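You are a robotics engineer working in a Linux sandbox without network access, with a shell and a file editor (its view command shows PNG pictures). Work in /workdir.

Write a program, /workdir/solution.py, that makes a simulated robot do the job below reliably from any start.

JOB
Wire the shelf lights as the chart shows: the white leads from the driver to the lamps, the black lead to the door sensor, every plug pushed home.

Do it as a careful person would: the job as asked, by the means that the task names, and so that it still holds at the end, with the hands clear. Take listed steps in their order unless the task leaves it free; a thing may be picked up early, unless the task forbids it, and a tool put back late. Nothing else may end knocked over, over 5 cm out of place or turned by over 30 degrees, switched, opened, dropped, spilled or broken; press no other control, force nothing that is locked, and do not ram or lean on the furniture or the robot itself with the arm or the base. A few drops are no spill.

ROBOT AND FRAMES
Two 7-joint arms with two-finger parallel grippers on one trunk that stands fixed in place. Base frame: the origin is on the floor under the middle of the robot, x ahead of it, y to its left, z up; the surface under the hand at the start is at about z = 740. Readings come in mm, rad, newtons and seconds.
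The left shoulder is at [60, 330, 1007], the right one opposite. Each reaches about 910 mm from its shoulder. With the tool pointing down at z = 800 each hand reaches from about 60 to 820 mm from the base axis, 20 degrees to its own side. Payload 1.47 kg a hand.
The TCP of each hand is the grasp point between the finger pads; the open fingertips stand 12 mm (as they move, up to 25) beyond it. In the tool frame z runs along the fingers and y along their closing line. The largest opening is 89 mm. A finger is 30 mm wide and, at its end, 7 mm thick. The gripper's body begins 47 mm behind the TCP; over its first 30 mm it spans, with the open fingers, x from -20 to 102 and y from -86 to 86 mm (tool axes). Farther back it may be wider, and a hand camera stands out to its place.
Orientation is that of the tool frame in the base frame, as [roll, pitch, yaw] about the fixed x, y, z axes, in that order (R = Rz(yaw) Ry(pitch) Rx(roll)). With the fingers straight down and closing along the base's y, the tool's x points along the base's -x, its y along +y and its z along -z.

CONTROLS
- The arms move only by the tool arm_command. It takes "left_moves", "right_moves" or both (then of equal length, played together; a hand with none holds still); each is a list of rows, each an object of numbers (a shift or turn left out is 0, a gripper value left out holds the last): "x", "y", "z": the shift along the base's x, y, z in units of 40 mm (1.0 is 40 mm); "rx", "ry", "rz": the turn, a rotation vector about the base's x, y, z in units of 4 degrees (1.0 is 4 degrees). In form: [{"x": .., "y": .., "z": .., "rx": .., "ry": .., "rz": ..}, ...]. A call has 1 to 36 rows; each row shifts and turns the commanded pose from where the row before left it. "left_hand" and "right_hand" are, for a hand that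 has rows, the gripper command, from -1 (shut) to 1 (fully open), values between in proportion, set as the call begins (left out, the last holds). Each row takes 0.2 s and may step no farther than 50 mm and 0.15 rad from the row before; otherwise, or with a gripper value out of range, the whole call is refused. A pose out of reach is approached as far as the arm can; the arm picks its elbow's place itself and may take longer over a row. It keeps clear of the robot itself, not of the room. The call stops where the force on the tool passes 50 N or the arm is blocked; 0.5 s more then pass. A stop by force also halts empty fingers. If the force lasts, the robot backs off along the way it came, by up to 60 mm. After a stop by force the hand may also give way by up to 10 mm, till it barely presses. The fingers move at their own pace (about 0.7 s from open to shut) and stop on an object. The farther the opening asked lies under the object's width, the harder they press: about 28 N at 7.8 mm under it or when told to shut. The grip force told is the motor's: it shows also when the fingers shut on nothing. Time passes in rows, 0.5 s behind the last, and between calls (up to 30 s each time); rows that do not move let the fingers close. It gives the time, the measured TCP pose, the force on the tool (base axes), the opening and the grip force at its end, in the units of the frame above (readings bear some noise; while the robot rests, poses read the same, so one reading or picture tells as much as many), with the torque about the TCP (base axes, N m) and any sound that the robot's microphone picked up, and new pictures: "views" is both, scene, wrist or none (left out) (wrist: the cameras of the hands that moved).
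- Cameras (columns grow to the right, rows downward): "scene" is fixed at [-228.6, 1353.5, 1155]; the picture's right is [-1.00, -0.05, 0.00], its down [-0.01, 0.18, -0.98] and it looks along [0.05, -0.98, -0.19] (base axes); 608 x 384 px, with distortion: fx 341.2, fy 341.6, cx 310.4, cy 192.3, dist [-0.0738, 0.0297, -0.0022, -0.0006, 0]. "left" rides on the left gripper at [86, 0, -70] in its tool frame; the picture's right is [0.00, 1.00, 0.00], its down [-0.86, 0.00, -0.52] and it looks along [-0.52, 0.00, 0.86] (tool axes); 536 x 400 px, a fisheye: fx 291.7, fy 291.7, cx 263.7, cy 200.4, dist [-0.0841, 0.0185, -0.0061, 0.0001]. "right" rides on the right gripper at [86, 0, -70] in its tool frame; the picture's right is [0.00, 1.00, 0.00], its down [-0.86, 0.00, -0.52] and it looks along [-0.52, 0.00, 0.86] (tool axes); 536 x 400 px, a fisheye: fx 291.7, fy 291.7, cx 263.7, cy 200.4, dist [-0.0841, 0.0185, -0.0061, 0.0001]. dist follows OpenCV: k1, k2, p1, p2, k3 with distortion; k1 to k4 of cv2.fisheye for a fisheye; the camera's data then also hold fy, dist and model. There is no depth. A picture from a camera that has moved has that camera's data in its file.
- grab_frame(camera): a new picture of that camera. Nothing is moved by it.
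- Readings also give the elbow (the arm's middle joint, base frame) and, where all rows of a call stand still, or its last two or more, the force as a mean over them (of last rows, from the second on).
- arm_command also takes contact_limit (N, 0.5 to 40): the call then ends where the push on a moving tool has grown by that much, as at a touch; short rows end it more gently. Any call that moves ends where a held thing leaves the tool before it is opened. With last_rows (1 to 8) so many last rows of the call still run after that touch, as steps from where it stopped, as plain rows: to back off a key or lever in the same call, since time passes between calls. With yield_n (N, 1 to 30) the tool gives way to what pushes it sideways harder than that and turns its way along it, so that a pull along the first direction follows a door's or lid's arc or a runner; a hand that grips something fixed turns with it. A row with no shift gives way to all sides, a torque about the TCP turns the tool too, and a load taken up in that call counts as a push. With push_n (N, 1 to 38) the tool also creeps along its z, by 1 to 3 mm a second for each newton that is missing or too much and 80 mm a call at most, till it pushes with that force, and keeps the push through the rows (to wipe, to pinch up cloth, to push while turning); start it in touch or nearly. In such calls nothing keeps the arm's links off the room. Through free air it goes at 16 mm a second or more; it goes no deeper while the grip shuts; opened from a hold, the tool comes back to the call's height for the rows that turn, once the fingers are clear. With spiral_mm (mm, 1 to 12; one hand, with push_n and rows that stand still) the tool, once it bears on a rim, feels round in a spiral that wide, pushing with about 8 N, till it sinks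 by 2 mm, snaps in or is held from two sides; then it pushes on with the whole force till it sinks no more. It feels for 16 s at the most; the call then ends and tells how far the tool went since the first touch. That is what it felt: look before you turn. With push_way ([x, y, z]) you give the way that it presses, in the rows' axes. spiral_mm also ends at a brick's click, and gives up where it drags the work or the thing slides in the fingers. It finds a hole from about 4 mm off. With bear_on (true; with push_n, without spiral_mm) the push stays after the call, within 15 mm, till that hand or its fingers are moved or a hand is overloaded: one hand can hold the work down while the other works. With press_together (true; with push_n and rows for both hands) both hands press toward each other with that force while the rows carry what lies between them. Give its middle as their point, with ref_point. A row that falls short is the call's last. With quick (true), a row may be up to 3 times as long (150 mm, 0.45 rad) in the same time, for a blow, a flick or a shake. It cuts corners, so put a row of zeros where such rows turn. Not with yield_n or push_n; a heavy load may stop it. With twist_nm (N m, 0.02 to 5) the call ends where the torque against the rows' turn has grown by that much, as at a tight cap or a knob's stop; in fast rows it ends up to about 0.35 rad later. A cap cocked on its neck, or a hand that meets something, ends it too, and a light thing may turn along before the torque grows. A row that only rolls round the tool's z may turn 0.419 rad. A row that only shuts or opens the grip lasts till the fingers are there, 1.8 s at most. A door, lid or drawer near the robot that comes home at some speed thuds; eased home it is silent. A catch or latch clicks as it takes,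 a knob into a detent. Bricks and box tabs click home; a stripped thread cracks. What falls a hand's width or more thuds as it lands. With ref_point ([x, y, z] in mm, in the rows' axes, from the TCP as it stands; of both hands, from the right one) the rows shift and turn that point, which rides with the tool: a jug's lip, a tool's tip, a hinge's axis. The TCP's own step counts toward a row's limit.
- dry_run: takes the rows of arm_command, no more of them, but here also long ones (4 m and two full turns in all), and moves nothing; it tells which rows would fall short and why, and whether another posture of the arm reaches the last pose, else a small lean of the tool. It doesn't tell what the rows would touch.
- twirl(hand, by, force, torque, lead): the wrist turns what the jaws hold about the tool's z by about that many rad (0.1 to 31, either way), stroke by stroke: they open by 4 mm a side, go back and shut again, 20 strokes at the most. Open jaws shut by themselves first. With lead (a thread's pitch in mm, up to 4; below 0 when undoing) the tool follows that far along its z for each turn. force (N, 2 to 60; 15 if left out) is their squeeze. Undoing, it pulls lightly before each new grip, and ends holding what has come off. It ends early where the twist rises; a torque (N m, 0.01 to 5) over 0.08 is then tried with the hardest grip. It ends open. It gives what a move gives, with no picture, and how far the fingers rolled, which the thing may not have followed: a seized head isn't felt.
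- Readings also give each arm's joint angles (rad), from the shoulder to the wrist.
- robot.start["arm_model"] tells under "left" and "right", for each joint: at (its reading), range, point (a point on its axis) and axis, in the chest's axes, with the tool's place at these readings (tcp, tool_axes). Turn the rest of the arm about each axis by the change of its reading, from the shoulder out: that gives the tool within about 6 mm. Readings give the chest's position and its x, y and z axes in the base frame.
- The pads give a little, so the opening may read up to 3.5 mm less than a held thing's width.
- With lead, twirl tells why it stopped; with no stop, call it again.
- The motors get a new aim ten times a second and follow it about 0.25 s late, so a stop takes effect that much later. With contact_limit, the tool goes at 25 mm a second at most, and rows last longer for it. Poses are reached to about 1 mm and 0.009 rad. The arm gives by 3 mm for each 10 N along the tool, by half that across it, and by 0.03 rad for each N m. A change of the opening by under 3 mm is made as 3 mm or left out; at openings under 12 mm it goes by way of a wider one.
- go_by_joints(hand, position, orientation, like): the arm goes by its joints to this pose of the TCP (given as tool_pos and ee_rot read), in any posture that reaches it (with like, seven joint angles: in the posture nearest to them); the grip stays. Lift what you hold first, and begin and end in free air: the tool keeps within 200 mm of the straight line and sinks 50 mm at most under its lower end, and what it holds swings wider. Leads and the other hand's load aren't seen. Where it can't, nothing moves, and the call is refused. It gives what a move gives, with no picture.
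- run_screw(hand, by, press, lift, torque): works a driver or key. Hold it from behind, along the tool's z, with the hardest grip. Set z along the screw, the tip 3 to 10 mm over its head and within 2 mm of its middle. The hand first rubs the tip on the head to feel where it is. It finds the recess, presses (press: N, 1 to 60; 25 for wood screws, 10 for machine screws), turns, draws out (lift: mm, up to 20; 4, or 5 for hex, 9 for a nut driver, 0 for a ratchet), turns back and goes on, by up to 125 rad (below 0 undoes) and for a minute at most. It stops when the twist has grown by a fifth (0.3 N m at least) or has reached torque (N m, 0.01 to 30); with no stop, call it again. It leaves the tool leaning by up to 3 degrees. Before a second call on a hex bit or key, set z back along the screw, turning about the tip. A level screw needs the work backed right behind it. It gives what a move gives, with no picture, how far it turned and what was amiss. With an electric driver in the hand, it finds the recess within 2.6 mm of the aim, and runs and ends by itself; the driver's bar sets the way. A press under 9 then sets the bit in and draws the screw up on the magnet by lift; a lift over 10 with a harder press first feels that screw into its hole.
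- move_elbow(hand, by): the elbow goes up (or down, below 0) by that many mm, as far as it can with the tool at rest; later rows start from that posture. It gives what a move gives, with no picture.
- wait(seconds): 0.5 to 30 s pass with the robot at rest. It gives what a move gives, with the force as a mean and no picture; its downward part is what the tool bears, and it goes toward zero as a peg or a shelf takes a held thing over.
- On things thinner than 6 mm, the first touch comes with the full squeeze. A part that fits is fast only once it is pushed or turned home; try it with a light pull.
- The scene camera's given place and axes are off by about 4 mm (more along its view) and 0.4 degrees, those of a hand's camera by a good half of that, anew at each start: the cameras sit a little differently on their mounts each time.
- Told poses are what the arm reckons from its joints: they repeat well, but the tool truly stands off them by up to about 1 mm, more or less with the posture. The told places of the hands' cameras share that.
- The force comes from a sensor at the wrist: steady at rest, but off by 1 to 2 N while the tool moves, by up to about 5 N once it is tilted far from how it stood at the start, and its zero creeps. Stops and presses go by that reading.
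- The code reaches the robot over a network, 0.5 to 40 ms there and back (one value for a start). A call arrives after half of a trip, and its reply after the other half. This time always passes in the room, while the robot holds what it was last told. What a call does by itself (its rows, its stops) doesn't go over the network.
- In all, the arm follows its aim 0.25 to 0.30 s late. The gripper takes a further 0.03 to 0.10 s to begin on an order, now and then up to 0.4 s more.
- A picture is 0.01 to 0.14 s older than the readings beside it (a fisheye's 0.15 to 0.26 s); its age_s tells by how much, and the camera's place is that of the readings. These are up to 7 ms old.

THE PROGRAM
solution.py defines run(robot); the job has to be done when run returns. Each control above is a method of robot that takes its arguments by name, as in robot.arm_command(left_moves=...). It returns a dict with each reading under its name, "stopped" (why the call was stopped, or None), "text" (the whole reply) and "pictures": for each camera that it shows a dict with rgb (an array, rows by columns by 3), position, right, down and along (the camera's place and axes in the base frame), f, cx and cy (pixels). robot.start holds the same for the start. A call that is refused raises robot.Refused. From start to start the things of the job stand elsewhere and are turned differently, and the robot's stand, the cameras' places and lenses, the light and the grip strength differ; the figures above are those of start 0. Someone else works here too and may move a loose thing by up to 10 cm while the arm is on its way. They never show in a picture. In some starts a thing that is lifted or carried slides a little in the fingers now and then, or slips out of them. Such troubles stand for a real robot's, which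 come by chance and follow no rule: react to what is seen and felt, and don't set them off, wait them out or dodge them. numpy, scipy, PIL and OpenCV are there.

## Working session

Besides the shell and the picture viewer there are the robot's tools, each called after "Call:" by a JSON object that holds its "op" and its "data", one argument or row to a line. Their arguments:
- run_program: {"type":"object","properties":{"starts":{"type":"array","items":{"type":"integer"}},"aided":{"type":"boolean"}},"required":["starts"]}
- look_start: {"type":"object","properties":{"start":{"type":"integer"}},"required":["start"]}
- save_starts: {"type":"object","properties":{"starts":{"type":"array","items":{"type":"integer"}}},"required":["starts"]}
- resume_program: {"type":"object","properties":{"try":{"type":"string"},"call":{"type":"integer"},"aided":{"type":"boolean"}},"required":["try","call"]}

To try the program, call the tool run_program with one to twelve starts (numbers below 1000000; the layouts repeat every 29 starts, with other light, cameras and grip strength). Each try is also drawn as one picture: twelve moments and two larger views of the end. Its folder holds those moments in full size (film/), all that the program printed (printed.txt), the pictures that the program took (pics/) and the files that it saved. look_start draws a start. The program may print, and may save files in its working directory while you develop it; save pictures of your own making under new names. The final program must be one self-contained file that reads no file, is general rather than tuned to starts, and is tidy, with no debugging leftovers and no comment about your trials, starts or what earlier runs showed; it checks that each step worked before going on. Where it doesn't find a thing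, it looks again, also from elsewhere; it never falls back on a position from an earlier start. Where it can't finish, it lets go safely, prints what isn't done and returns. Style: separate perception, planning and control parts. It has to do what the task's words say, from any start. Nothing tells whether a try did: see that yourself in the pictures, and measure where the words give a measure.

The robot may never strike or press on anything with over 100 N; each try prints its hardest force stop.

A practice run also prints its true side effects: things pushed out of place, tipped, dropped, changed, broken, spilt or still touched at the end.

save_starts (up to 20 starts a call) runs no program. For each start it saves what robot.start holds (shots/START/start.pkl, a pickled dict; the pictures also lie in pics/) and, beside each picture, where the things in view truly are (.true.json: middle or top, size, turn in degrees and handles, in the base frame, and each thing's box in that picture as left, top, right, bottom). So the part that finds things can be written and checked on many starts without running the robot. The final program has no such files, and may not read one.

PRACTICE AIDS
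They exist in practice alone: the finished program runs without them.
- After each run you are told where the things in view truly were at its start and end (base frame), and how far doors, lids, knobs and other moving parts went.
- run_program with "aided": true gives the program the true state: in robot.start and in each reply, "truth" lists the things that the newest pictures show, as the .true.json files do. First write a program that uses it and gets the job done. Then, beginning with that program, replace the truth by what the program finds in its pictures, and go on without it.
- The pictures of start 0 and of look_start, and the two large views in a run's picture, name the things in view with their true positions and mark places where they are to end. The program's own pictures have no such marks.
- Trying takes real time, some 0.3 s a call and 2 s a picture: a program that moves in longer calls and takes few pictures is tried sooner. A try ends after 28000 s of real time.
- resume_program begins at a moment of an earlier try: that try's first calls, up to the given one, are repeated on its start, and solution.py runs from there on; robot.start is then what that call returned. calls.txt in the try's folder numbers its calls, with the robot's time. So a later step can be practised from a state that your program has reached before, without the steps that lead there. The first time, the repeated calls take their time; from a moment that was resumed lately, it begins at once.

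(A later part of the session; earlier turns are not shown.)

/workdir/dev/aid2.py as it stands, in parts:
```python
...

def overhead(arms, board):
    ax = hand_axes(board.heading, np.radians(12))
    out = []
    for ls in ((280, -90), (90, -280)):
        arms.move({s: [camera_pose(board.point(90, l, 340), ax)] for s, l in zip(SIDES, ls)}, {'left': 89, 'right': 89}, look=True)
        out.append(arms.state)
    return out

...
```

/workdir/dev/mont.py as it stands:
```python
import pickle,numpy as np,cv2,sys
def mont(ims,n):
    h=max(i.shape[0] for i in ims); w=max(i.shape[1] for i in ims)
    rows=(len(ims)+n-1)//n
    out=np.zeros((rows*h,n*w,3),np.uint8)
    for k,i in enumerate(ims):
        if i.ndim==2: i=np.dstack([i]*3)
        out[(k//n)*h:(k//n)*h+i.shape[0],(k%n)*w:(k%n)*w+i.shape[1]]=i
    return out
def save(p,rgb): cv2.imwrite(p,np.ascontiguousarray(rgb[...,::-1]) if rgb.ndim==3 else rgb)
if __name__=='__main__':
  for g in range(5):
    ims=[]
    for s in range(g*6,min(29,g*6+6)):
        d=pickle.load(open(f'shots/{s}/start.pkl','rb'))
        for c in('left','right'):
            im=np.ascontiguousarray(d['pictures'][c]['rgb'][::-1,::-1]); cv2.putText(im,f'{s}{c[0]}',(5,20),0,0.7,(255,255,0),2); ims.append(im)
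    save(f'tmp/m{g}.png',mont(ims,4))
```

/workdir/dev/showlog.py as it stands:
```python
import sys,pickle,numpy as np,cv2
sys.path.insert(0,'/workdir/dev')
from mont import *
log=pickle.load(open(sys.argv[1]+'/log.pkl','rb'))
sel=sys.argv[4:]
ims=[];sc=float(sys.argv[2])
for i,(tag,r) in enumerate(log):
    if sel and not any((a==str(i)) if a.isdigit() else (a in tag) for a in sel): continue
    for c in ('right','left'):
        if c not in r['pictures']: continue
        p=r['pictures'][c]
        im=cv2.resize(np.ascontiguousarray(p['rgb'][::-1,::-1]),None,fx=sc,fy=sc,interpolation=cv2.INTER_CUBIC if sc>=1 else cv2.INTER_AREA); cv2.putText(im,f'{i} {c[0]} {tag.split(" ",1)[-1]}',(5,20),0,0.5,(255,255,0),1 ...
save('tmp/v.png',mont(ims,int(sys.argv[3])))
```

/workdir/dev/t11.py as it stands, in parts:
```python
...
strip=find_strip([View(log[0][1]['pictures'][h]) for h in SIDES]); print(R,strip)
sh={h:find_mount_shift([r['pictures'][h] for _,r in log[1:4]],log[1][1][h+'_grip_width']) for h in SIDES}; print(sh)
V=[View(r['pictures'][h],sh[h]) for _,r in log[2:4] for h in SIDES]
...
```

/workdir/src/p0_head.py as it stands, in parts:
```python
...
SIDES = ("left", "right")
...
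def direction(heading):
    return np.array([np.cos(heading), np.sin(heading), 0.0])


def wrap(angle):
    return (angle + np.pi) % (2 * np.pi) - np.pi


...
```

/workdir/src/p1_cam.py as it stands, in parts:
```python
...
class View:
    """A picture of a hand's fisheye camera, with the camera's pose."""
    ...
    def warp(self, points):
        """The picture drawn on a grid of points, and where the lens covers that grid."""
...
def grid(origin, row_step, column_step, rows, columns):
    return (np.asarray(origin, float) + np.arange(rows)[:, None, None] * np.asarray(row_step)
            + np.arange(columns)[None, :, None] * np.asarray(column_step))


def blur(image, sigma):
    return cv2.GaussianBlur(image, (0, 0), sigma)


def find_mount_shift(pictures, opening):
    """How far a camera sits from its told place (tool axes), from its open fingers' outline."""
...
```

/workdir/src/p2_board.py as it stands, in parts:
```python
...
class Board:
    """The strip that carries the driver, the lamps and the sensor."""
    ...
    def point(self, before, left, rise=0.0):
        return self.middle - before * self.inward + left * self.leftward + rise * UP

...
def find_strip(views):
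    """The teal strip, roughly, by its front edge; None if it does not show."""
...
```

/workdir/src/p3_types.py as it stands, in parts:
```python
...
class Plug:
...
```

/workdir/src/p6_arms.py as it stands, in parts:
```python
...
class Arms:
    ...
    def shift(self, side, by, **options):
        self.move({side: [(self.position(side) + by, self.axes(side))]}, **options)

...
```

Call:
{"op": "run_program", "data": {
  "starts": [1,2,5,6,7,9,10,11,12,16,20,21],
  "aided": true
}}

```text
start 1: the program ran to its end; ended at 227 s after 103 calls; force stops 0; side effects: none; picture: runs/011_start1/film.png
truly, at the start (base frame, mm): white lead middle [315.0, -99.0, 743.0]; white lead plug middle [426.0, -22.0, 746.0], turned -82.0 degrees; white lead plug middle [443.0, -141.0, 746.0], turned -82.0 degrees; white lead middle [270.0, 178.0, 742.0]; white lead plug middle [381.0, 255.0, 746.0], turned -82.0 degrees; white lead plug middle [397.0, 137.0, 746.0], turned -81.0 degrees; white lead middle [345.0, 143.0, 743.0]; white lead plug middle [477.0, 172.0, 746.0], turned -104.0 degrees; white lead plug middle [447.0, 55.0, 746.0], turned -104.0 degrees; black lead middle [359.0, -296.0, 743.0]; black lead plug middle [470.0, -217.0, 746.0], turned -80.0 degrees; black lead plug middle [490.0, -335.0, 746.0], turned -80.0 degrees
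truly, at the end (base frame, mm): white lead middle [433.0, -57.0, 762.0]; white lead plug middle [536.0, 75.0, 784.0], turned -89.0 degrees; white lead plug middle [535.0, -190.0, 784.0], turned -91.0 degrees; white lead middle [424.0, 84.0, 763.0]; white lead plug middle [535.0, 190.0, 784.0], turned -90.0 degrees; white lead plug middle [535.0, -25.0, 784.0], turned -91.0 degrees; white lead middle [438.0, 167.0, 761.0]; white lead plug middle [535.0, 310.0, 784.0], turned -89.0 degrees; white lead plug middle [535.0, 25.0, 784.0], turned -90.0 degrees; black lead middle [428.0, -193.0, 761.0]; black lead plug middle [538.0, -75.0, 783.0], turned -90.0 degrees; black lead plug middle [538.0, -310.0, 783.0], turned -90.0 degrees
2 l room50 hd-14 z765.3 w12.9 t[ 7.7 -0.5 -0.5] e[18.7 -0.6  0.8] p4 4s snap
C r room54 hd8 z765.1 w12.9 t[ 6.7  0.6 -0.4] e[18.1  0.8  1.8] p6 9s snap
A l room35 hd-12 z766.1 w12.9 t[ 6.4 -0.3 -0.4] e[17.  -1.1  0.7] p4 5s snap
1 l room32 hd23 z766.1 w12.9 t[ 7.7 -0.1 -0.7] e[16.5 -0.4  0.5] p3 4s snap
B l room30 hd8 z765.5 w12.9 t[ 7.1 -0.4 -0.5] e[16.7 -0.3  0.8] p4 5s snap
3 r room-12 hd11 z769.9 w12.9 t[ 6.3  0.8 -1.1] e[16.5  1.   0.6] p5 4s snap
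SENSOR r room110 hd10 z765.5 w12.9 t[ 7.8  0.7 -0.7] e[21.1  1.1  0.7] p3 4s snap
SW r room-1 hd6 z766.1 w12.9 t[ 8.6  1.  -0.3] e[21.6  1.2  0.6] p3 3s snap
done

start 2: the program ran to its end; ended at 237 s after 103 calls; force stops 0; side effects: none; picture: runs/011_start2/film.png
truly, at the start (base frame, mm): white lead middle [298.0, -277.0, 743.0]; white lead plug middle [390.0, -180.0, 746.0], turned -70.0 degrees; white lead plug middle [432.0, -293.0, 746.0], turned -69.0 degrees; white lead middle [263.0, 253.0, 743.0]; white lead plug middle [398.0, 253.0, 746.0], turned -116.0 degrees; white lead plug middle [345.0, 145.0, 746.0], turned -116.0 degrees; white lead middle [303.0, -72.0, 743.0]; white lead plug middle [382.0, 37.0, 746.0], turned -62.0 degrees; white lead plug middle [438.0, -69.0, 746.0], turned -62.0 degrees; black lead middle [248.0, -391.0, 744.0]; black lead plug middle [353.0, -297.0, 746.0], turned -73.0 degrees; black lead plug middle [380.0, -421.0, 746.0], turned -76.0 degrees; wiring chart middle [721.0, -161.0, 873.0], turned -90.0 degrees
truly, at the end (base frame, mm): white lead middle [382.0, -158.0, 760.0]; white lead plug middle [486.0, -25.0, 784.0], turned -90.0 degrees; white lead plug middle [486.0, -289.0, 782.0], turned -91.0 degrees; white lead middle [384.0, 66.0, 764.0]; white lead plug middle [481.0, 209.0, 782.0], turned -88.0 degrees; white lead plug middle [486.0, -75.0, 784.0], turned -90.0 degrees; white lead middle [375.0, -16.0, 760.0]; white lead plug middle [486.0, 90.0, 783.0], turned -90.0 degrees; white lead plug middle [486.0, -125.0, 784.0], turned -90.0 degrees; black lead middle [378.0, -292.0, 761.0]; black lead plug middle [488.0, -175.0, 783.0], turned -90.0 degrees; black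 lead plug middle [488.0, -410.0, 783.0], turned -90.0 degrees; wiring chart middle [721.0, -161.0, 873.0], turned -90.0 degrees
C r room28 hd21 z765.4 w12.7 t[ 6.9 -0.1 -0.3] e[17.6 -0.3  0.7] p4 4s snap
B l room76 hd28 z765.5 w12.7 t[ 6.1  0.  -0.5] e[16.4 -0.1  0.1] p3 3s snap
3 r room82 hd-3 z765.4 w12.7 t[ 6.8 -0.3 -0.4] e[16.6  0.1  0.8] p3 4s snap
A l room130 hd-26 z765.2 w12.7 t[ 7.6 -0.1 -0.5] e[11.6  0.7 -1.5] p1 17s
1 r room26 hd17 z765.4 w12.7 t[ 6.4 -0.3 -0.5] e[16.6  0.5  0.3] p3 3s snap
2 r room49 hd-16 z765.5 w12.7 t[ 7.4 -0.1 -0.5] e[16.3  0.2  0.2] p3 4s snap
SENSOR r room108 hd14 z765.6 w12.7 t[ 9.1 -0.3 -0.7] e[20.8  0.1  0.2] p3 3s snap
SW r room-12 hd34 z769.5 w12.7 t[ 9.5 -0.5 -0.7] e[21.5 -0.2  0.4] p3 3s snap
done

start 5: the program ran to its end; ended at 223 s after 103 calls; force stops 0; side effects: none; picture: runs/011_start5/film.png
truly, at the start (base frame, mm): white lead middle [322.0, -205.0, 743.0]; white lead plug middle [426.0, -119.0, 746.0], turned -77.0 degrees; white lead plug middle [453.0, -236.0, 746.0], turned -77.0 degrees; white lead middle [317.0, 211.0, 743.0]; white lead plug middle [415.0, 306.0, 746.0], turned -70.0 degrees; white lead plug middle [448.0, 193.0, 746.0], turned -73.0 degrees; white lead middle [297.0, 71.0, 742.0]; white lead plug middle [422.0, 85.0, 746.0], turned -111.0 degrees; white lead plug middle [397.0, -28.0, 746.0], turned -115.0 degrees; black lead middle [377.0, -364.0, 743.0]; black lead plug middle [498.0, -301.0, 746.0], turned -88.0 degrees; black lead plug middle [501.0, -421.0, 746.0], turned -88.0 degrees
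truly, at the end (base frame, mm): white lead middle [433.0, -107.0, 762.0]; white lead plug middle [535.0, 25.0, 784.0], turned -89.0 degrees; white lead plug middle [536.0, -240.0, 784.0], turned -90.0 degrees; white lead middle [436.0, 118.0, 767.0]; white lead plug middle [535.0, 260.0, 784.0], turned -90.0 degrees; white lead plug middle [536.0, -25.0, 784.0], turned -91.0 degrees; white lead middle [425.0, 33.0, 760.0]; white lead plug middle [535.0, 140.0, 784.0], turned -90.0 degrees; white lead plug middle [536.0, -75.0, 784.0], turned -90.0 degrees; black lead middle [428.0, -243.0, 761.0]; black lead plug middle [538.0, -125.0, 783.0], turned -90.0 degrees; black lead plug middle [538.0, -360.0, 783.0], turned -90.0 degrees
C r room43 hd13 z765.5 w12.7 t[ 7.   0.1 -0.3] e[17.   0.2  0.7] p3 4s snap
A l room177 hd20 z765.5 w12.7 t[ 7.4  0.8 -0.7] e[17.4  0.6  0.6] p4 4s snap
3 r room66 hd-25 z766.0 w12.7 t[ 7.1  0.3 -1.1] e[17.3  0.7  0. ] p3 4s snap
B l room65 hd21 z766.1 w12.7 t[ 7.4  0.6 -0.7] e[16.4  0.2  0.3] p3 4s snap
1 l room22 hd13 z766.1 w12.7 t[ 6.7  0.9 -0.3] e[17.5 -0.1  0.8] p4 5s snap
2 l room30 hd23 z765.2 w12.7 t[ 6.7  0.6 -0.7] e[17.3  0.4  0.5] p4 4s snap
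SENSOR r room148 hd2 z765.7 w12.7 t[ 8.3  0.3 -0.1] e[21.4  0.2  0.8] p3 3s snap
SW r room31 hd-7 z766.2 w12.7 t[ 7.7  0.1 -0.5] e[21.1  0.3 -0.3] p3 4s snap
done

start 6: the program ran to its end; ended at 220 s after 103 calls; force stops 0; side effects: none; picture: runs/011_start6/film.png
truly, at the start (base frame, mm): white lead middle [259.0, -137.0, 743.0]; white lead plug middle [346.0, -34.0, 746.0], turned -66.0 degrees; white lead plug middle [394.0, -144.0, 746.0], turned -66.0 degrees; white lead middle [299.0, 366.0, 743.0]; white lead plug middle [433.0, 366.0, 746.0], turned -116.0 degrees; white lead plug middle [380.0, 258.0, 746.0], turned -116.0 degrees; white lead middle [331.0, 47.0, 745.0]; white lead plug middle [453.0, 53.0, 746.0], turned -104.0 degrees; white lead plug middle [423.0, -64.0, 746.0], turned -104.0 degrees; black lead middle [300.0, -314.0, 743.0]; black lead plug middle [434.0, -288.0, 746.0], turned -105.0 degrees; black lead plug middle [403.0, -404.0, 746.0], turned -105.0 degrees
truly, at the end (base frame, mm): white lead middle [383.0, -56.0, 762.0]; white lead plug middle [486.0, 75.0, 784.0], turned -91.0 degrees; white lead plug middle [486.0, -190.0, 784.0], turned -90.0 degrees; white lead middle [386.0, 168.0, 768.0]; white lead plug middle [485.0, 310.0, 784.0], turned -90.0 degrees; white lead plug middle [486.0, 25.0, 784.0], turned -91.0 degrees; white lead middle [378.0, 99.0, 762.0]; white lead plug middle [486.0, 190.0, 783.0], turned -90.0 degrees; white lead plug middle [486.0, -25.0, 783.0], turned -90.0 degrees; black lead middle [378.0, -193.0, 761.0]; black lead plug middle [488.0, -75.0, 783.0], turned -90.0 degrees; black lead plug middle [488.0, -310.0, 783.0], turned -90.0 degrees
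A l room279 hd-26 z765.5 w12.7 t[ 7.   1.  -0.8] e[16.2  0.8  0.3] p3 4s snap
3 r room42 hd-14 z765.8 w12.7 t[ 7.2  0.  -1. ] e[16.8  0.8 -0.2] p3 4s snap
C r room85 hd24 z765.2 w12.7 t[ 7.7  0.4 -0.5] e[17.1  0.1  0.4] p4 4s snap
B l room85 hd-15 z765.9 w12.7 t[ 7.3  1.  -0.8] e[18.   0.7  0. ] p4 5s snap
1 l room25 hd32 z765.5 w12.7 t[ 4.7  1.  -0.7] e[16.   1.4  0.5] p4 3s snap
2 l room40 hd-16 z765.8 w12.7 t[ 7.4  0.4 -1. ] e[18.6  0.1  0. ] p4 4s snap
SENSOR r room191 hd-15 z765.0 w12.7 t[ 9.5  0.4 -0.5] e[21.5  0.1  0.2] p3 3s snap
SW r room64 hd-25 z765.8 w12.7 t[ 9.5  0.1 -0.6] e[21.3  0.   0. ] p3 3s snap
done

start 7: the program ran to its end; ended at 298 s after 120 calls; force stops 0; side effects: none; picture: runs/011_start7/film.png
truly, at the start (base frame, mm): white lead middle [344.0, -11.0, 743.0]; white lead plug middle [478.0, 1.0, 746.0], turned -111.0 degrees; white lead plug middle [435.0, -111.0, 746.0], turned -111.0 degrees; white lead middle [278.0, 278.0, 742.0]; white lead plug middle [409.0, 306.0, 746.0], turned -104.0 degrees; white lead plug middle [380.0, 191.0, 746.0], turned -104.0 degrees; white lead middle [281.0, 74.0, 743.0]; white lead plug middle [415.0, 94.0, 746.0], turned -108.0 degrees; white lead plug middle [376.0, -19.0, 746.0], turned -108.0 degrees; black lead middle [337.0, -178.0, 743.0]; black lead plug middle [471.0, -206.0, 746.0], turned -128.0 degrees; black lead plug middle [398.0, -301.0, 746.0], turned -128.0 degrees
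truly, at the end (base frame, mm): white lead middle [459.0, 135.0, 770.0]; white lead plug middle [536.0, 240.0, 783.0], turned -89.0 degrees; white lead plug middle [535.0, 26.0, 783.0], turned -92.0 degrees; white lead middle [439.0, 225.0, 761.0]; white lead plug middle [536.0, 360.0, 783.0], turned -90.0 degrees; white lead plug middle [535.0, 76.0, 784.0], turned -92.0 degrees; white lead middle [440.0, 13.0, 759.0]; white lead plug middle [536.0, 125.0, 783.0], turned -90.0 degrees; white lead plug middle [536.0, -140.0, 782.0], turned -90.0 degrees; black lead middle [392.0, -214.0, 752.0]; black lead plug middle [472.0, -205.0, 747.0], turned -129.0 degrees; black lead plug middle [538.0, -260.0, 783.0], turned -90.0 degrees; wiring chart middle [764.0, -22.0, 873.0], turned -91.0 degrees
1 l room46 hd-18 z765.5 w12.8 t[ 8.5  0.5 -0.7] e[17.9  0.2 -0.1] p3 4s snap
A l room152 hd-14 z765.6 w12.8 t[ 6.1  0.5 -0.6] e[16.5  0.5  0.1] p3 4s snap
3 l room31 hd-21 z766.4 w12.8 t[ 7.1  0.3 -0.6] e[18.2 -0.3  0.4] p4 4s snap
C r room36 hd-44 z769.0 w12.8 t[ 4.7 -0.1 -0.5] e[17.6 -0.4 -2.7] p10 9s snap
2 l room80 hd-41 z765.7 w12.8 t[ 8.3  0.2 -0.5] e[17.6  0.1  0.8] p4 9s snap
B l room38 hd-28 z780.6 w0.0 t[20.   0.4 -0.1] e[20.   3.7  0.9] p1 17s
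B l room39 hd-30 z779.3 w0.0 t[20.  -0.1  0.2] e[20.1 -6.9  7.5] p0 14s
B TROUBLE a move was stopped: stopped in row 3 (left hand): the held thing left the tool; the commanded pose is now the measured one 0.0 None
B l room39 hd-33 z765.3 w12.8 t[ 6.2  0.5 -0.4] e[17.3  0.2  0.3] p4 4s snap
SENSOR r room151 hd-38 z765.2 w12.8 t[ 7.8  0.2 -0.6] e[21.5  0.1 -0.2] p3 3s snap

start 9: the program ran to its end; ended at 367 s after 125 calls; force stops 0; side effects: none; picture: runs/011_start9/film.png
truly, at the start (base frame, mm): white lead middle [327.0, -109.0, 743.0]; white lead plug middle [447.0, -46.0, 746.0], turned -89.0 degrees; white lead plug middle [449.0, -166.0, 746.0], turned -89.0 degrees; white lead middle [321.0, 198.0, 743.0]; white lead plug middle [427.0, 280.0, 746.0], turned -79.0 degrees; white lead plug middle [450.0, 162.0, 746.0], turned -79.0 degrees; white lead middle [292.0, 23.0, 743.0]; white lead plug middle [389.0, 116.0, 746.0], turned -73.0 degrees; white lead plug middle [425.0, 1.0, 746.0], turned -73.0 degrees; black lead middle [244.0, -262.0, 742.0]; black lead plug middle [380.0, -258.0, 746.0], turned -114.0 degrees; black lead plug middle [331.0, -367.0, 746.0], turned -114.0 degrees; wiring chart middle [751.0, 56.0, 873.0], turned -97.0 degrees
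truly, at the end (base frame, mm): white lead middle [355.0, -43.0, 748.0]; white lead plug middle [447.0, -41.0, 747.0], turned -112.0 degrees; white lead plug middle [484.0, -25.0, 781.0], turned -90.0 degrees; white lead middle [353.0, 141.0, 750.0]; white lead plug middle [481.0, 140.0, 782.0], turned -90.0 degrees; white lead plug middle [450.0, 160.0, 747.0], turned -62.0 degrees; white lead middle [382.0, -107.0, 763.0]; white lead plug middle [486.0, 25.0, 783.0], turned -90.0 degrees; white lead plug middle [485.0, -240.0, 784.0], turned -90.0 degrees; black lead middle [244.0, -262.0, 742.0]; black lead plug middle [380.0, -258.0, 746.0], turned -114.0 degrees; black lead plug middle [331.0, -367.0, 746.0], turned -114.0 degrees; wiring chart middle [751.0, 56.0, 873.0], turned -97.0 degrees
1 l room13 hd17 z766.0 w12.8 t[ 7.   0.  -0.9] e[17.1 -0.4 -0.2] p3 4s snap
B l room224 hd11 z765.4 w12.8 t[ 7.2 -0.2 -0.5] e[11.6 -0.3 -2.2] p1 17s
C r room19 hd26 z766.3 w12.8 t[ 8.4  0.4 -0.4] e[17.9  1.2  1.1] p4 9s snap
2 r room31 hd1 z765.6 w12.8 t[ 7.7  0.6 -0.6] e[16.9  0.8  0.2] p3 4s snap
A l room21 hd-15 z785.9 w0.0 t[20.2 -0.3  0.2] e[20.1  5.7  1.6] p1 17s
A l room20 hd-18 z796.3 w0.0 t[20.4 -0.5 -0.7] e[100.7   0.    7.9] p-0 17s
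A l room20 hd-18 z786.3 w0.0 t[20.2  1.  -0.4] e[20.4  7.5 -2.9] p0 11s
A l room18 hd-20 z795.0 w0.0 t[20.2  0.   0. ] e[20.7 -1.   2.4] p1 17s
A l room18 hd-20 z790.5 w0.0 t[20.3 -0.1 -0.2] e[20.7  1.1  3.6] p1 17s
A l room16 hd-22 z795.4 w0.0 t[20.4 -0.4 -0.6] e[20.7  0.9  2.3] p1 17s

start 10: the program ran to its end; ended at 243 s after 110 calls; force stops 0; side effects: none; picture: runs/011_start10/film.png
truly, at the start (base frame, mm): white lead middle [404.0, -72.0, 743.0]; white lead plug middle [539.0, -75.0, 746.0], turned -118.0 degrees; white lead plug middle [483.0, -181.0, 746.0], turned -118.0 degrees; white lead middle [406.0, 283.0, 743.0]; white lead plug middle [491.0, 388.0, 746.0], turned -65.0 degrees; white lead plug middle [541.0, 279.0, 746.0], turned -65.0 degrees; white lead middle [361.0, -8.0, 743.0]; white lead plug middle [489.0, 35.0, 746.0], turned -98.0 degrees; white lead plug middle [472.0, -84.0, 746.0], turned -99.0 degrees; black lead middle [312.0, -216.0, 741.0]; black lead plug middle [415.0, -126.0, 747.0], turned -77.0 degrees; black lead plug middle [445.0, -244.0, 746.0], turned -76.0 degrees
truly, at the end (base frame, mm): white lead middle [481.0, -60.0, 762.0]; white lead plug middle [581.0, 75.0, 784.0], turned -88.0 degrees; white lead plug middle [586.0, -190.0, 783.0], turned -90.0 degrees; white lead middle [487.0, 173.0, 763.0]; white lead plug middle [585.0, 310.0, 783.0], turned -89.0 degrees; white lead plug middle [586.0, 25.0, 783.0], turned -90.0 degrees; white lead middle [490.0, 86.0, 763.0]; white lead plug middle [586.0, 190.0, 783.0], turned -89.0 degrees; white lead plug middle [586.0, -24.0, 783.0], turned -93.0 degrees; black lead middle [478.0, -193.0, 761.0]; black lead plug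 middle [588.0, -75.0, 783.0], turned -90.0 degrees; black lead plug middle [588.0, -310.0, 783.0], turned -90.0 degrees
A l room319 hd25 z765.5 w12.8 t[ 7.6  0.4 -0.7] e[17.6 -0.3  0. ] p3 4s snap
3 r room16 hd-9 z766.2 w12.8 t[ 6.  -0.2 -0.5] e[16.6 -0.1  0.6] p4 5s snap
C r room35 hd-28 z766.3 w12.8 t[ 8.   0.1 -0.8] e[17.7  0.3  0.5] p4 4s snap
B l room68 hd-17 z765.7 w12.8 t[ 7.3  0.3 -0.7] e[16.9 -0.3  0.4] p3 4s snap
2 l room48 hd31 z766.0 w12.8 t[ 8.   0.3 -0.6] e[16.9 -0.4  0. ] p2 4s snap
1 l room-5 hd-32 z766.2 w12.8 t[ 7.4  0.  -0.3] e[13.4 -0.2  1.7] p6 13s
SENSOR r room58 hd14 z766.4 w12.8 t[ 7.9  0.  -0.4] e[21.7 -0.3  0.3] p4 4s snap
SW TROUBLE a move was stopped: stopped in row 1 (right hand): the held thing left the tool; the commanded pose is now the measured one 0.0 None
SW r room-13 hd51 z769.1 w12.8 t[10.3  0.2 -0.7] e[23.   0.4  0. ] p4 3s snap
done

start 11: the program ran to its end; ended at 333 s after 125 calls; force stops 0; side effects: none; picture: runs/011_start11/film.png
truly, at the start (base frame, mm): white lead middle [275.0, -215.0, 743.0]; white lead plug middle [346.0, -100.0, 746.0], turned -58.0 degrees; white lead plug middle [409.0, -202.0, 746.0], turned -58.0 degrees; white lead middle [316.0, 253.0, 743.0]; white lead plug middle [451.0, 262.0, 746.0], turned -112.0 degrees; white lead plug middle [405.0, 152.0, 746.0], turned -112.0 degrees; white lead middle [296.0, -89.0, 743.0]; white lead plug middle [408.0, -14.0, 746.0], turned -83.0 degrees; white lead plug middle [423.0, -133.0, 746.0], turned -82.0 degrees; black lead middle [248.0, -299.0, 744.0]; black lead plug middle [384.0, -306.0, 747.0], turned -119.0 degrees; black lead plug middle [327.0, -411.0, 746.0], turned -117.0 degrees; wiring chart middle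 [761.0, 57.0, 873.0], turned -85.0 degrees
truly, at the end (base frame, mm): white lead middle [314.0, -216.0, 751.0]; white lead plug middle [346.0, -99.0, 747.0], turned -61.0 degrees; white lead plug middle [486.0, -240.0, 784.0], turned -90.0 degrees; white lead middle [387.0, -26.0, 755.0]; white lead plug middle [477.0, 24.0, 747.0], turned -36.0 degrees; white lead plug middle [485.0, -75.0, 783.0], turned -91.0 degrees; white lead middle [388.0, 116.0, 760.0]; white lead plug middle [485.0, 260.0, 784.0], turned -90.0 degrees; white lead plug middle [485.0, -25.0, 783.0], turned -89.0 degrees; black lead middle [250.0, -302.0, 744.0]; black lead plug middle [388.0, -309.0, 747.0], turned -118.0 degrees; black lead plug middle [327.0, -411.0, 747.0], turned -118.0 degrees; wiring chart middle [761.0, 57.0, 873.0], turned -85.0 degrees
C r room40 hd32 z766.0 w12.8 t[ 7.2 -0.3 -1.2] e[17.1 -0.1  0.3] p3 4s snap
B l room249 hd-22 z766.7 w12.8 t[ 7.9  0.2 -0.6] e[16.9 -0.5  0.2] p3 4s snap
2 r room43 hd8 z765.6 w12.8 t[ 7.8  0.  -0.7] e[17.2  0.2  0.8] p3 4s snap
3 r room122 hd19 z769.8 w13.1 t[0.1 1.1 0.7] e[17.6  1.5 -0.6] p5 4s pop snap
A l room17 hd-9 z769.2 w12.8 t[ 5.9  0.2 -0.7] e[15.4 -0.2  0.6] p4 4s snap
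B l room-3 hd54 z795.2 w0.0 t[20.1 -0.1 -0.5] e[100.4  -0.7   8.6] p0 17s
B l room-3 hd54 z794.7 w0.0 t[20.1 -0.4 -0.5] e[44.3 -0.4  7.2] p2 11s
B l room-3 hd54 z795.1 w0.0 t[19.8 -0.2 -0.3] e[20.3  0.3 -0.7] p1 17s
B l room-3 hd54 z795.3 w0.0 t[19.9 -0.1 -0.1] e[19.9  0.  -1.1] p0 17s
B l room-3 hd54 z794.9 w0.0 t[20.1  0.1 -0.2] e[100.3   0.9   8.6] p0 17s

start 12: the program ran to its end; ended at 370 s after 125 calls; force stops 1, the hardest at 50 N; side effects: none; picture: runs/011_start12/film.png
truly, at the start (base frame, mm): white lead middle [309.0, -174.0, 743.0]; white lead plug middle [442.0, -158.0, 746.0], turned -110.0 degrees; white lead plug middle [402.0, -271.0, 746.0], turned -110.0 degrees; white lead middle [267.0, 14.0, 744.0]; white lead plug middle [375.0, 89.0, 746.0], turned -82.0 degrees; white lead plug middle [398.0, -33.0, 746.0], turned -87.0 degrees; white lead middle [324.0, 6.0, 743.0]; white lead plug middle [452.0, 36.0, 746.0], turned -102.0 degrees; white lead plug middle [429.0, -82.0, 746.0], turned -103.0 degrees; black lead middle [278.0, -470.0, 743.0]; black lead plug middle [407.0, -424.0, 746.0], turned -96.0 degrees; black lead plug middle [394.0, -543.0, 746.0], turned -96.0 degrees; wiring chart middle [761.0, -144.0, 873.0], turned -87.0 degrees
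truly, at the end (base frame, mm): white lead middle [378.0, -45.0, 760.0]; white lead plug middle [486.0, 40.0, 784.0], turned -90.0 degrees; white lead plug middle [481.0, -175.0, 782.0], turned -89.0 degrees; white lead middle [391.0, 5.0, 761.0]; white lead plug middle [486.0, 160.0, 783.0], turned -90.0 degrees; white lead plug middle [479.0, -72.0, 746.0], turned -50.0 degrees; white lead middle [423.0, -196.0, 765.0]; white lead plug middle [486.0, -340.0, 783.0], turned -92.0 degrees; white lead plug middle [464.0, -176.0, 747.0], turned -100.0 degrees; black lead middle [278.0, -470.0, 743.0]; black lead plug middle [407.0, -424.0, 746.0], turned -96.0 degrees; black lead plug middle [394.0, -543.0, 746.0], turned -96.0 degrees; wiring chart middle [761.0, -144.0, 873.0], turned -87.0 degrees
1 r room49 hd-12 z766.1 w12.8 t[ 7.2  0.2 -0.7] e[12.3  1.6 -0.7] p1 17s
3 r room124 hd-20 z765.9 w12.8 t[ 6.1  0.2 -0.4] e[12.2 -0.3 -2.1] p1 17s
B r room40 hd-26 z766.1 w12.8 t[ 5.4  0.4 -0.4] e[16.5  0.8  1.1] p4 4s snap
C r room22 hd-9 z776.4 w3.2 t[14.9 -0.4 -0.4] e[17.2 -0.2  4.2] p1 17s thud
C r room88 hd14 z765.9 w12.8 t[ 7.4  0.2 -0.9] e[17.3  0.4  0. ] p4 4s snap
A l room28 hd53 z766.1 w12.8 t[ 7.  -0.2 -0.5] e[17.4 -0.3  0.3] p3 4s snap
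2 r room53 hd40 z795.4 w0.0 t[20.1 -0.3  0.2] e[100.    2.9   6.8] p0 17s
2 r room53 hd40 z795.3 w0.0 t[20.  -0.2  0.9] e[100.   -1.9   4.8] p0 17s
2 r room53 hd40 z795.3 w0.0 t[20.2 -0.3 -1.1] e[100.3  -3.4   3.5] p0 17s
2 r room53 hd40 z794.5 w0.0 t[20.2  0.2 -0.2] e[100.2  -0.7   6.5] p0 17s

start 16: the program ran to its end; ended at 225 s after 103 calls; force stops 0; side effects: none; picture: runs/011_start16/film.png
truly, at the start (base frame, mm): white lead middle [296.0, -251.0, 743.0]; white lead plug middle [427.0, -218.0, 746.0], turned -102.0 degrees; white lead plug middle [401.0, -335.0, 746.0], turned -102.0 degrees; white lead middle [274.0, 171.0, 743.0]; white lead plug middle [408.0, 184.0, 746.0], turned -111.0 degrees; white lead plug middle [365.0, 72.0, 746.0], turned -111.0 degrees; white lead middle [324.0, -12.0, 743.0]; white lead plug middle [434.0, 65.0, 746.0], turned -82.0 degrees; white lead plug middle [452.0, -54.0, 746.0], turned -82.0 degrees; black lead middle [266.0, -488.0, 743.0]; black lead plug middle [376.0, -407.0, 746.0], turned -80.0 degrees; black lead plug middle [398.0, -526.0, 746.0], turned -80.0 degrees; wiring chart middle [760.0, -150.0, 873.0], turned -93.0 degrees
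truly, at the end (base frame, mm): white lead middle [383.0, -206.0, 762.0]; white lead plug middle [486.0, -75.0, 783.0], turned -90.0 degrees; white lead plug middle [486.0, -340.0, 784.0], turned -91.0 degrees; white lead middle [386.0, 18.0, 767.0]; white lead plug middle [486.0, 160.0, 784.0], turned -90.0 degrees; white lead plug middle [486.0, -125.0, 784.0], turned -90.0 degrees; white lead middle [375.0, -67.0, 760.0]; white lead plug middle [486.0, 40.0, 783.0], turned -90.0 degrees; white lead plug middle [486.0, -175.0, 784.0], turned -90.0 degrees; black lead middle [378.0, -343.0, 761.0]; black lead plug middle [488.0, -225.0, 783.0], turned -90.0 degrees; black lead plug middle [488.0, -460.0, 783.0], turned -90.0 degrees
A l room93 hd-21 z765.6 w12.8 t[ 5.8  0.  -0.5] e[15.9 -0.3  0.6] p3 4s snap
B l room24 hd8 z765.3 w12.8 t[ 7.7 -0.2 -1. ] e[16.7  0.   0.1] p3 3s snap
3 r room108 hd10 z765.8 w12.8 t[ 8.3 -0.1 -0.5] e[17.1  0.4  1.3] p4 4s snap
1 r room18 hd-12 z765.6 w12.8 t[ 8.6  0.1 -0.6] e[17.3  0.3  0.3] p3 3s snap
C r room44 hd-43 z765.6 w12.8 t[ 8.3  0.4 -0.4] e[17.5  0.5  0.4] p3 4s snap
2 r room20 hd-15 z765.4 w12.8 t[ 7.7  0.2 -0.5] e[16.6  0.3  0.5] p3 4s snap
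SENSOR r room159 hd10 z765.5 w12.8 t[ 9.4  0.4 -0.6] e[22.1  0.1  0.4] p3 4s snap
SW r room50 hd-2 z765.4 w12.8 t[ 7.1 -0.1 -0.9] e[20.8  0.1  0.5] p4 3s snap
done

start 20: the program ran to its end; ended at 260 s after 115 calls; force stops 0; side effects: none; picture: runs/011_start20/film.png
truly, at the start (base frame, mm): white lead middle [340.0, -243.0, 743.0]; white lead plug middle [420.0, -133.0, 746.0], turned -58.0 degrees; white lead plug middle [473.0, -237.0, 746.0], turned -64.0 degrees; white lead middle [283.0, 200.0, 742.0]; white lead plug middle [394.0, 275.0, 746.0], turned -82.0 degrees; white lead plug middle [410.0, 157.0, 746.0], turned -82.0 degrees; white lead middle [356.0, -3.0, 743.0]; white lead plug middle [482.0, 45.0, 746.0], turned -96.0 degrees; white lead plug middle [470.0, -74.0, 746.0], turned -96.0 degrees; black lead middle [302.0, -296.0, 743.0]; black lead plug middle [433.0, -323.0, 747.0], turned -129.0 degrees; black lead plug middle [365.0, -422.0, 746.0], turned -127.0 degrees; wiring chart middle [780.0, -65.0, 873.0], turned -91.0 degrees
truly, at the end (base frame, mm): white lead middle [432.0, -157.0, 763.0]; white lead plug middle [535.0, -25.0, 783.0], turned -90.0 degrees; white lead plug middle [536.0, -290.0, 783.0], turned -90.0 degrees; white lead middle [436.0, 68.0, 767.0]; white lead plug middle [536.0, 210.0, 784.0], turned -90.0 degrees; white lead plug middle [536.0, -75.0, 784.0], turned -90.0 degrees; white lead middle [425.0, -17.0, 760.0]; white lead plug middle [535.0, 90.0, 784.0], turned -90.0 degrees; white lead plug middle [536.0, -125.0, 784.0], turned -90.0 degrees; black lead middle [428.0, -294.0, 760.0]; black lead plug middle [538.0, -175.0, 783.0], turned -90.0 degrees; black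 lead plug middle [538.0, -410.0, 783.0], turned -90.0 degrees; wiring chart middle [780.0, -65.0, 873.0], turned -91.0 degrees
B l room95 hd-6 z766.2 w12.8 t[ 8.1  0.  -0.2] e[16.5 -0.5  0.7] p3 4s snap
1 r room45 hd32 z765.5 w12.8 t[ 7.4 -0.1 -0.4] e[17.2  0.3  0.9] p3 4s snap
A l room168 hd8 z765.8 w12.8 t[ 6.4  0.4 -0.3] e[15.8  0.   0.6] p3 4s snap
3 r room4 hd-12 z765.5 w12.8 t[ 6.  -0.1 -0.4] e[16.   0.5  0.8] p3 4s snap
C r room29 hd-5 z765.7 w12.8 t[ 7.1  0.  -1. ] e[17.2  0.1  0.6] p4 4s snap
2 r room38 hd8 z765.6 w12.8 t[ 8.9 -0.1 -0.7] e[17.6  0.1  0. ] p3 3s snap
SENSOR r room143 hd-47 z765.4 w12.8 t[ 8.4  0.2 -0.2] e[21.2 -0.2  0.9] p3 3s snap
SW r room-7 hd-60 z765.4 w12.8 t[ 7.   0.  -0.7] e[12.9 -0.6  6.1] p6 12s
SW r room3 hd23 z765.7 w12.8 t[ 9.1  0.1 -0.5] e[20.5  0.1  0.5] p2 3s snap
done

start 21: the program ran to its end; ended at 231 s after 103 calls; force stops 0; side effects: none; picture: runs/011_start21/film.png
truly, at the start (base frame, mm): white lead middle [345.0, -60.0, 743.0]; white lead plug middle [478.0, -40.0, 746.0], turned -108.0 degrees; white lead plug middle [441.0, -154.0, 746.0], turned -108.0 degrees; white lead middle [302.0, 285.0, 743.0]; white lead plug middle [437.0, 312.0, 746.0], turned -106.0 degrees; white lead plug middle [392.0, 178.0, 746.0], turned -113.0 degrees; white lead middle [348.0, 181.0, 743.0]; white lead plug middle [480.0, 177.0, 746.0], turned -115.0 degrees; white lead plug middle [441.0, 106.0, 746.0], turned -96.0 degrees; black lead middle [330.0, -314.0, 743.0]; black lead plug middle [462.0, -277.0, 746.0], turned -100.0 degrees; black lead plug middle [441.0, -395.0, 746.0], turned -100.0 degrees
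truly, at the end (base frame, mm): white lead middle [433.0, -57.0, 760.0]; white lead plug middle [535.0, 75.0, 784.0], turned -90.0 degrees; white lead plug middle [536.0, -190.0, 784.0], turned -90.0 degrees; white lead middle [433.0, 171.0, 764.0]; white lead plug middle [535.0, 310.0, 783.0], turned -90.0 degrees; white lead plug middle [530.0, 27.0, 782.0], turned -93.0 degrees; white lead middle [425.0, 84.0, 761.0]; white lead plug middle [535.0, 190.0, 784.0], turned -90.0 degrees; white lead plug middle [536.0, -25.0, 784.0], turned -91.0 degrees; black lead middle [428.0, -193.0, 761.0]; black lead plug middle [538.0, -75.0, 783.0], turned -90.0 degrees; black lead plug middle [538.0, -310.0, 783.0], turned -90.0 degrees
B l room39 hd-25 z765.7 w12.9 t[ 5.7  0.7 -0.6] e[16.3  0.2  0.8] p4 6s snap
A l room89 hd-16 z765.8 w12.9 t[ 7.2  0.6 -0.3] e[16.6  0.4  0.5] p3 4s snap
C r room93 hd-18 z766.3 w12.9 t[ 8.3  0.5 -0.7] e[18.2  0.1  0.8] p4 4s snap
1 l room119 hd3 z766.1 w12.9 t[ 8.5  0.5 -0.4] e[17.7  0.1  0.6] p3 4s snap
3 r room10 hd-4 z765.6 w12.9 t[ 6.7  0.6 -1. ] e[17.3  0.7  0.2] p4 4s snap
2 l room-13 hd-41 z765.9 w12.9 t[7.3 0.7 0.2] e[14.9  0.9  2.8] p8 12s
SENSOR r room185 hd-10 z766.1 w12.9 t[10.   0.5 -0.5] e[21.9  0.3  0.5] p3 3s snap
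SW r room62 hd-22 z765.2 w12.9 t[ 7.8  0.6 -0.6] e[21.   1.1  0. ] p3 4s snap
done
```

```bash
cd /workdir; python - <<'EOF'
import pickle
for s in (11,):
    log=pickle.load(open(f'runs/011_start{s}/log.pkl','rb'))
    print([(i,t.split(' ')[0][0]+t.split(' ')[1][:4],r.get('heard','')) for i,(t,r) in enumerate(log) if i and (r['pictures'] or 'heard' in r)][:45])
EOF
python dev/showlog.py runs/011_start11 0.75 4 30 31 42 43 44 47 48 53 54 55
```

```text
[(1, 'lmove', ''), (2, 'lmove', ''), (3, 'lmove', ''), (6, 'lmove', ''), (7, 'lmove', ''), (8, 'lmove', ''), (11, 'rmove', ''), (12, 'rmove', ''), (15, 'r', 'snap'), (17, 'rmove', ''), (18, 'lmove', ''), (19, 'lmove', ''), (20, 'lmove', ''), (23, 'lmove', ''), (24, 'lmove', ''), (27, 'l', 'snap'), (29, 'lmove', ''), (30, 'lmove', ''), (31, 'lmove', ''), (32, 'lmove', ''), (35, 'rmove', ''), (36, 'rmove', ''), (39, 'r', 'snap'), (41, 'rmove', ''), (42, 'lmove', ''), (43, 'lmove', ''), (44, 'lmove', ''), (47, 'rmove', ''), (48, 'rmove', 'pop'), (51, 'r', 'snap'), (53, 'rmove', ''), (54, 'lmove', ''), (55, 'lmove', ''), (56, 'lmove', ''), (59, 'lmove', ''), (60, 'lmove', ''), (63, 'l', 'snap'), (65, 'lmove', ''), (66, 'lmove', ''), (67, 'lmove', ''), (68, 'lmove', ''), (71, 'lmove', ''), (72, 'lmove', ''), (77, 'lmove', ''), (78, 'lmove', '')]
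```

View /workdir/tmp/v.png

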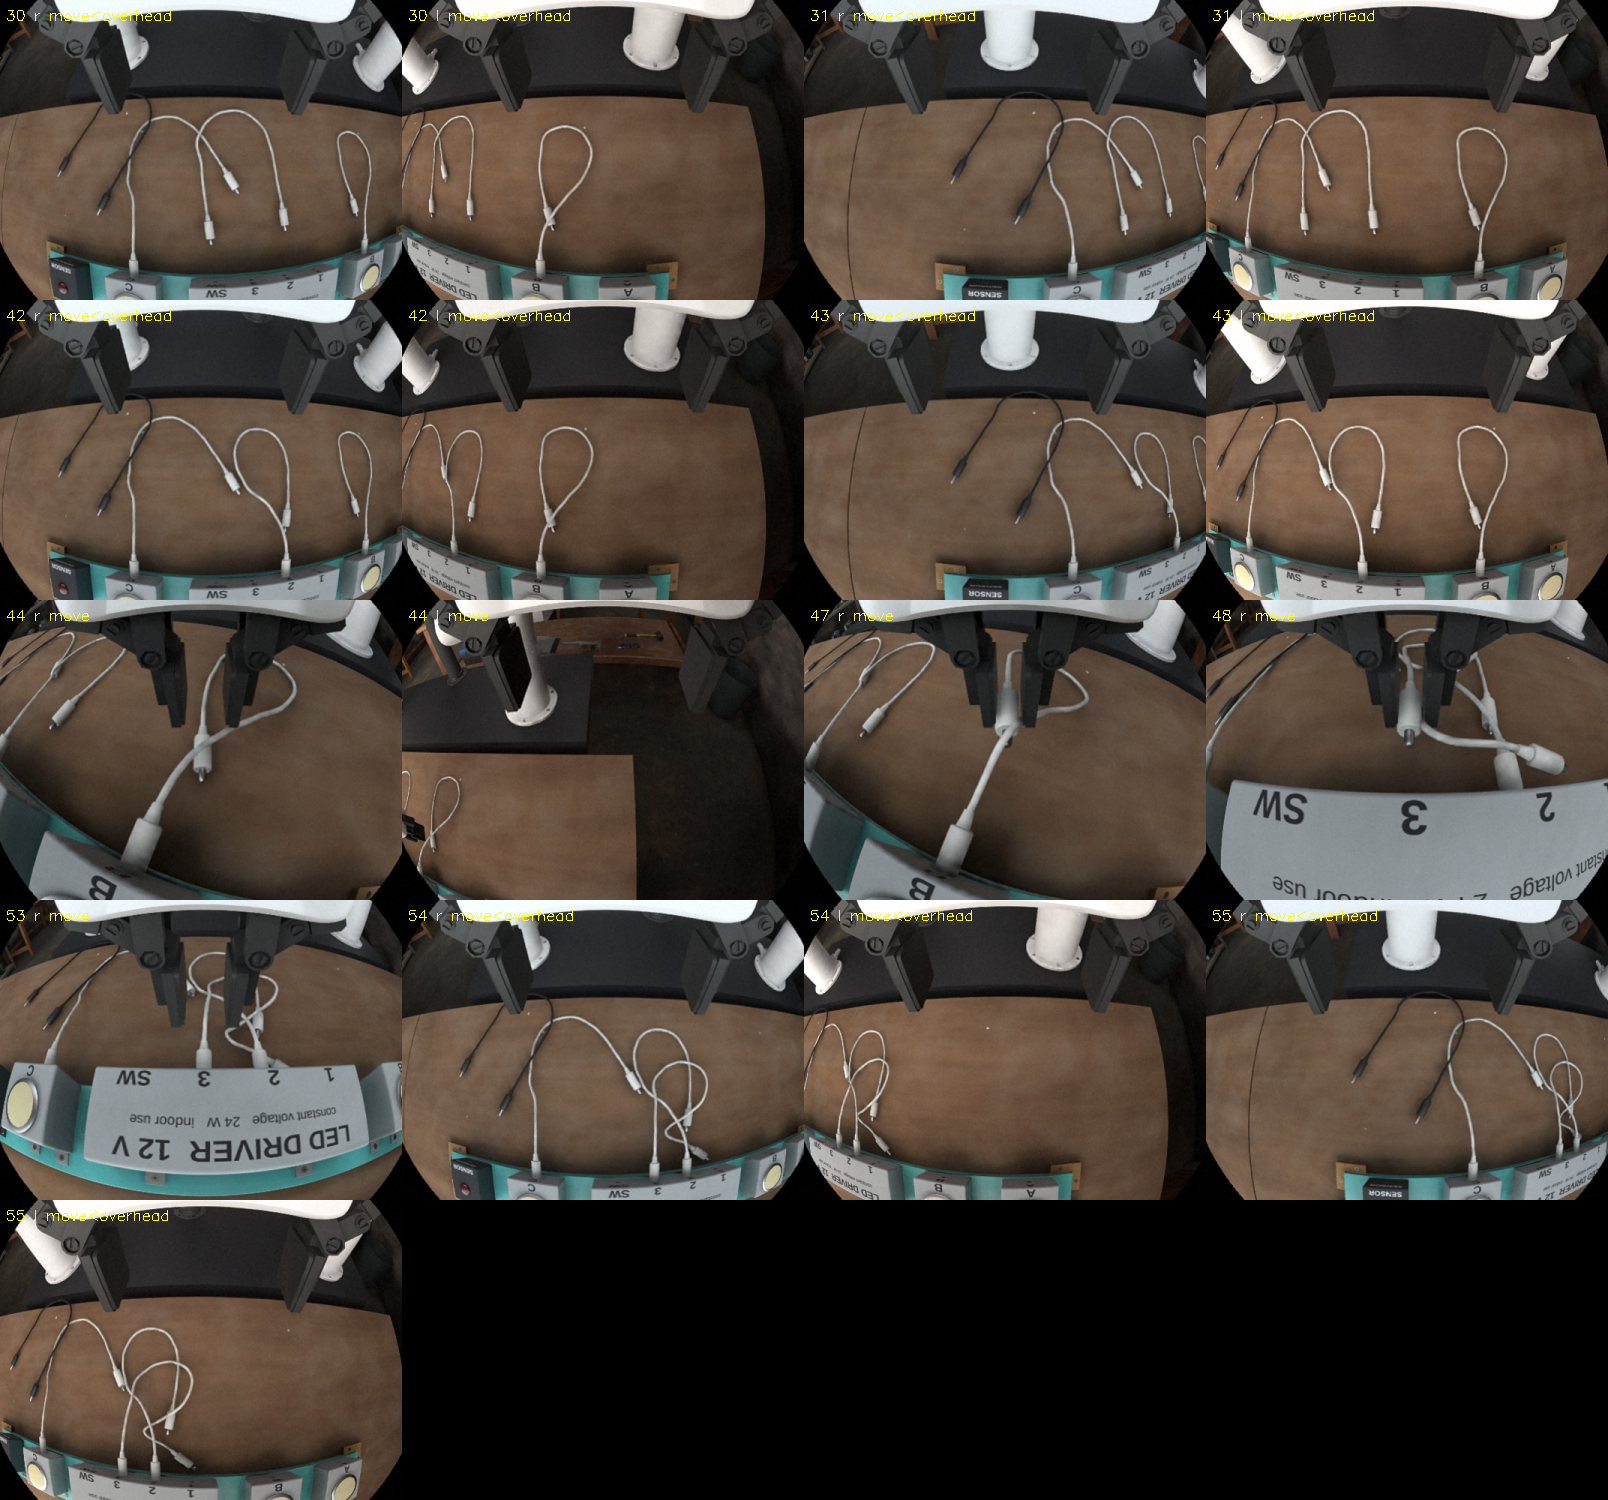

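```bash
cd /workdir; cat > dev/data.py <<'EOF'
import sys,pickle,glob,time,json,os; sys.path.insert(0,'/workdir/dev')
from mont import *
exec(''.join(open(f).read() for f in sorted(glob.glob('/workdir/src/p[1-5]*.py')+['/workdir/src/p0_head.py'])))
OFF=dict(zip(['A','B','1','2','3','SW','C','SENSOR'],[310,190,75,25,-25,-75,-190,-310]))
def true_leads(states, board):
    L = {}
    for state in states:
        for t in state['truth']:
            if t['name'].endswith('lead'):
                key = min(L, key=lambda k: np.linalg.norm(np.subtract(k, t['centre'])), default=None)
                if key is None or np.linalg.norm(np.subtract(key, t['centre'])) > 5 or L[key][0] != t['name'].split()[0]: key = tuple(t['centre'])
                cur = L.setdefault(key, (t['name'].split()[0], []))
            elif t['name'].endswith('plug'):
                h = wrap(np.radians(t['yaw'] + 90))
                front = np.array(t['centre']) + direction(h) * (14 if cur[0] == 'white' else 12)
                so = [n for n, p in board.sockets.items() if np.linalg.norm(p - front) < 9]
                if all(np.linalg.norm(p.front - front) > 5 for p in cur[1]): cur[1].append(Plug(front, h, so[0] if so else None))
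    return list(L.values())
class Run:
    def __init__(s,path):
        s.path=path; s.log=log=pickle.load(open(path+'/log.pkl','rb'))
        s.strip=find_strip([View(log[0][1]['pictures'][h]) for h in SIDES])
        s.board=Board(np.round(s.strip.middle/[50,50,1])*[50,50,1],0.0); s.board.sockets={n:s.board.point(0,o,43.5) for n,o in OFF.items()}
        c=path+'/shift.pkl'
        if not os.path.exists(c): pickle.dump({h:find_mount_shift([r['pictures'][h] for _,r in log[1:4]],log[1][1][h+'_grip_width']) for h in SIDES},open(c,'wb'))
        s.sh=pickle.load(open(c,'rb'))
        idx=[i for i,(t,r) in enumerate(log) if 'overhead' in t and len(r['pictures'])==2]
        s.surveys=[i for i in idx if i+1 in idx and i-1 not in idx]
    def view(s,i,h): return View(s.log[i][1]['pictures'][h],s.sh[h])
    def views(s,i): return [s.view(j,h) for j in (i,i+1) for h in SIDES]
    def truth(s,i): return true_leads([s.log[j][1] for j in (i,i+1)],s.board)
EOF
cat > dev/t13.py <<'EOF'
exec(open('dev/data.py').read())
ims=[]
for s in (1,2,5,6,7,10,12,16,20,21):
    R=Run(f'runs/011_start{s}'); i=R.surveys[4]; b=R.board
    v=R.view(i,'right')
    pts=grid(b.point(-20,180,6.5),-b.inward,-b.leftward,370,560)
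    rgb,ins=v.warp(pts)
    lo=np.log(blur(rgb.min(2),0.8).clip(0)+8); hi=np.log(blur(rgb[...,0],0.8).clip(0)+8)
    k=np.ones((25,25),np.uint8)
    w=lo-cv2.morphologyEx(blur(lo,2),cv2.MORPH_OPEN,k); bl=cv2.morphologyEx(blur(hi,2),cv2.MORPH_CLOSE,k)-hi
    ims+=[cv2.resize(x,None,fx=.7,fy=.7,interpolation=cv2.INTER_AREA) for x in (rgb.clip(0,255).astype(np.uint8),(np.dstack([w,w,w])*255*ins[...,None]*[1,1,0]+np.dstack([bl]*3)*255*ins[...,None]*[0,0.5,1]).clip(0,255).astype(np.uint8))]
save('tmp/v.png',mont(ims,4))
EOF
python dev/t13.py
```

```text
(no output)
```

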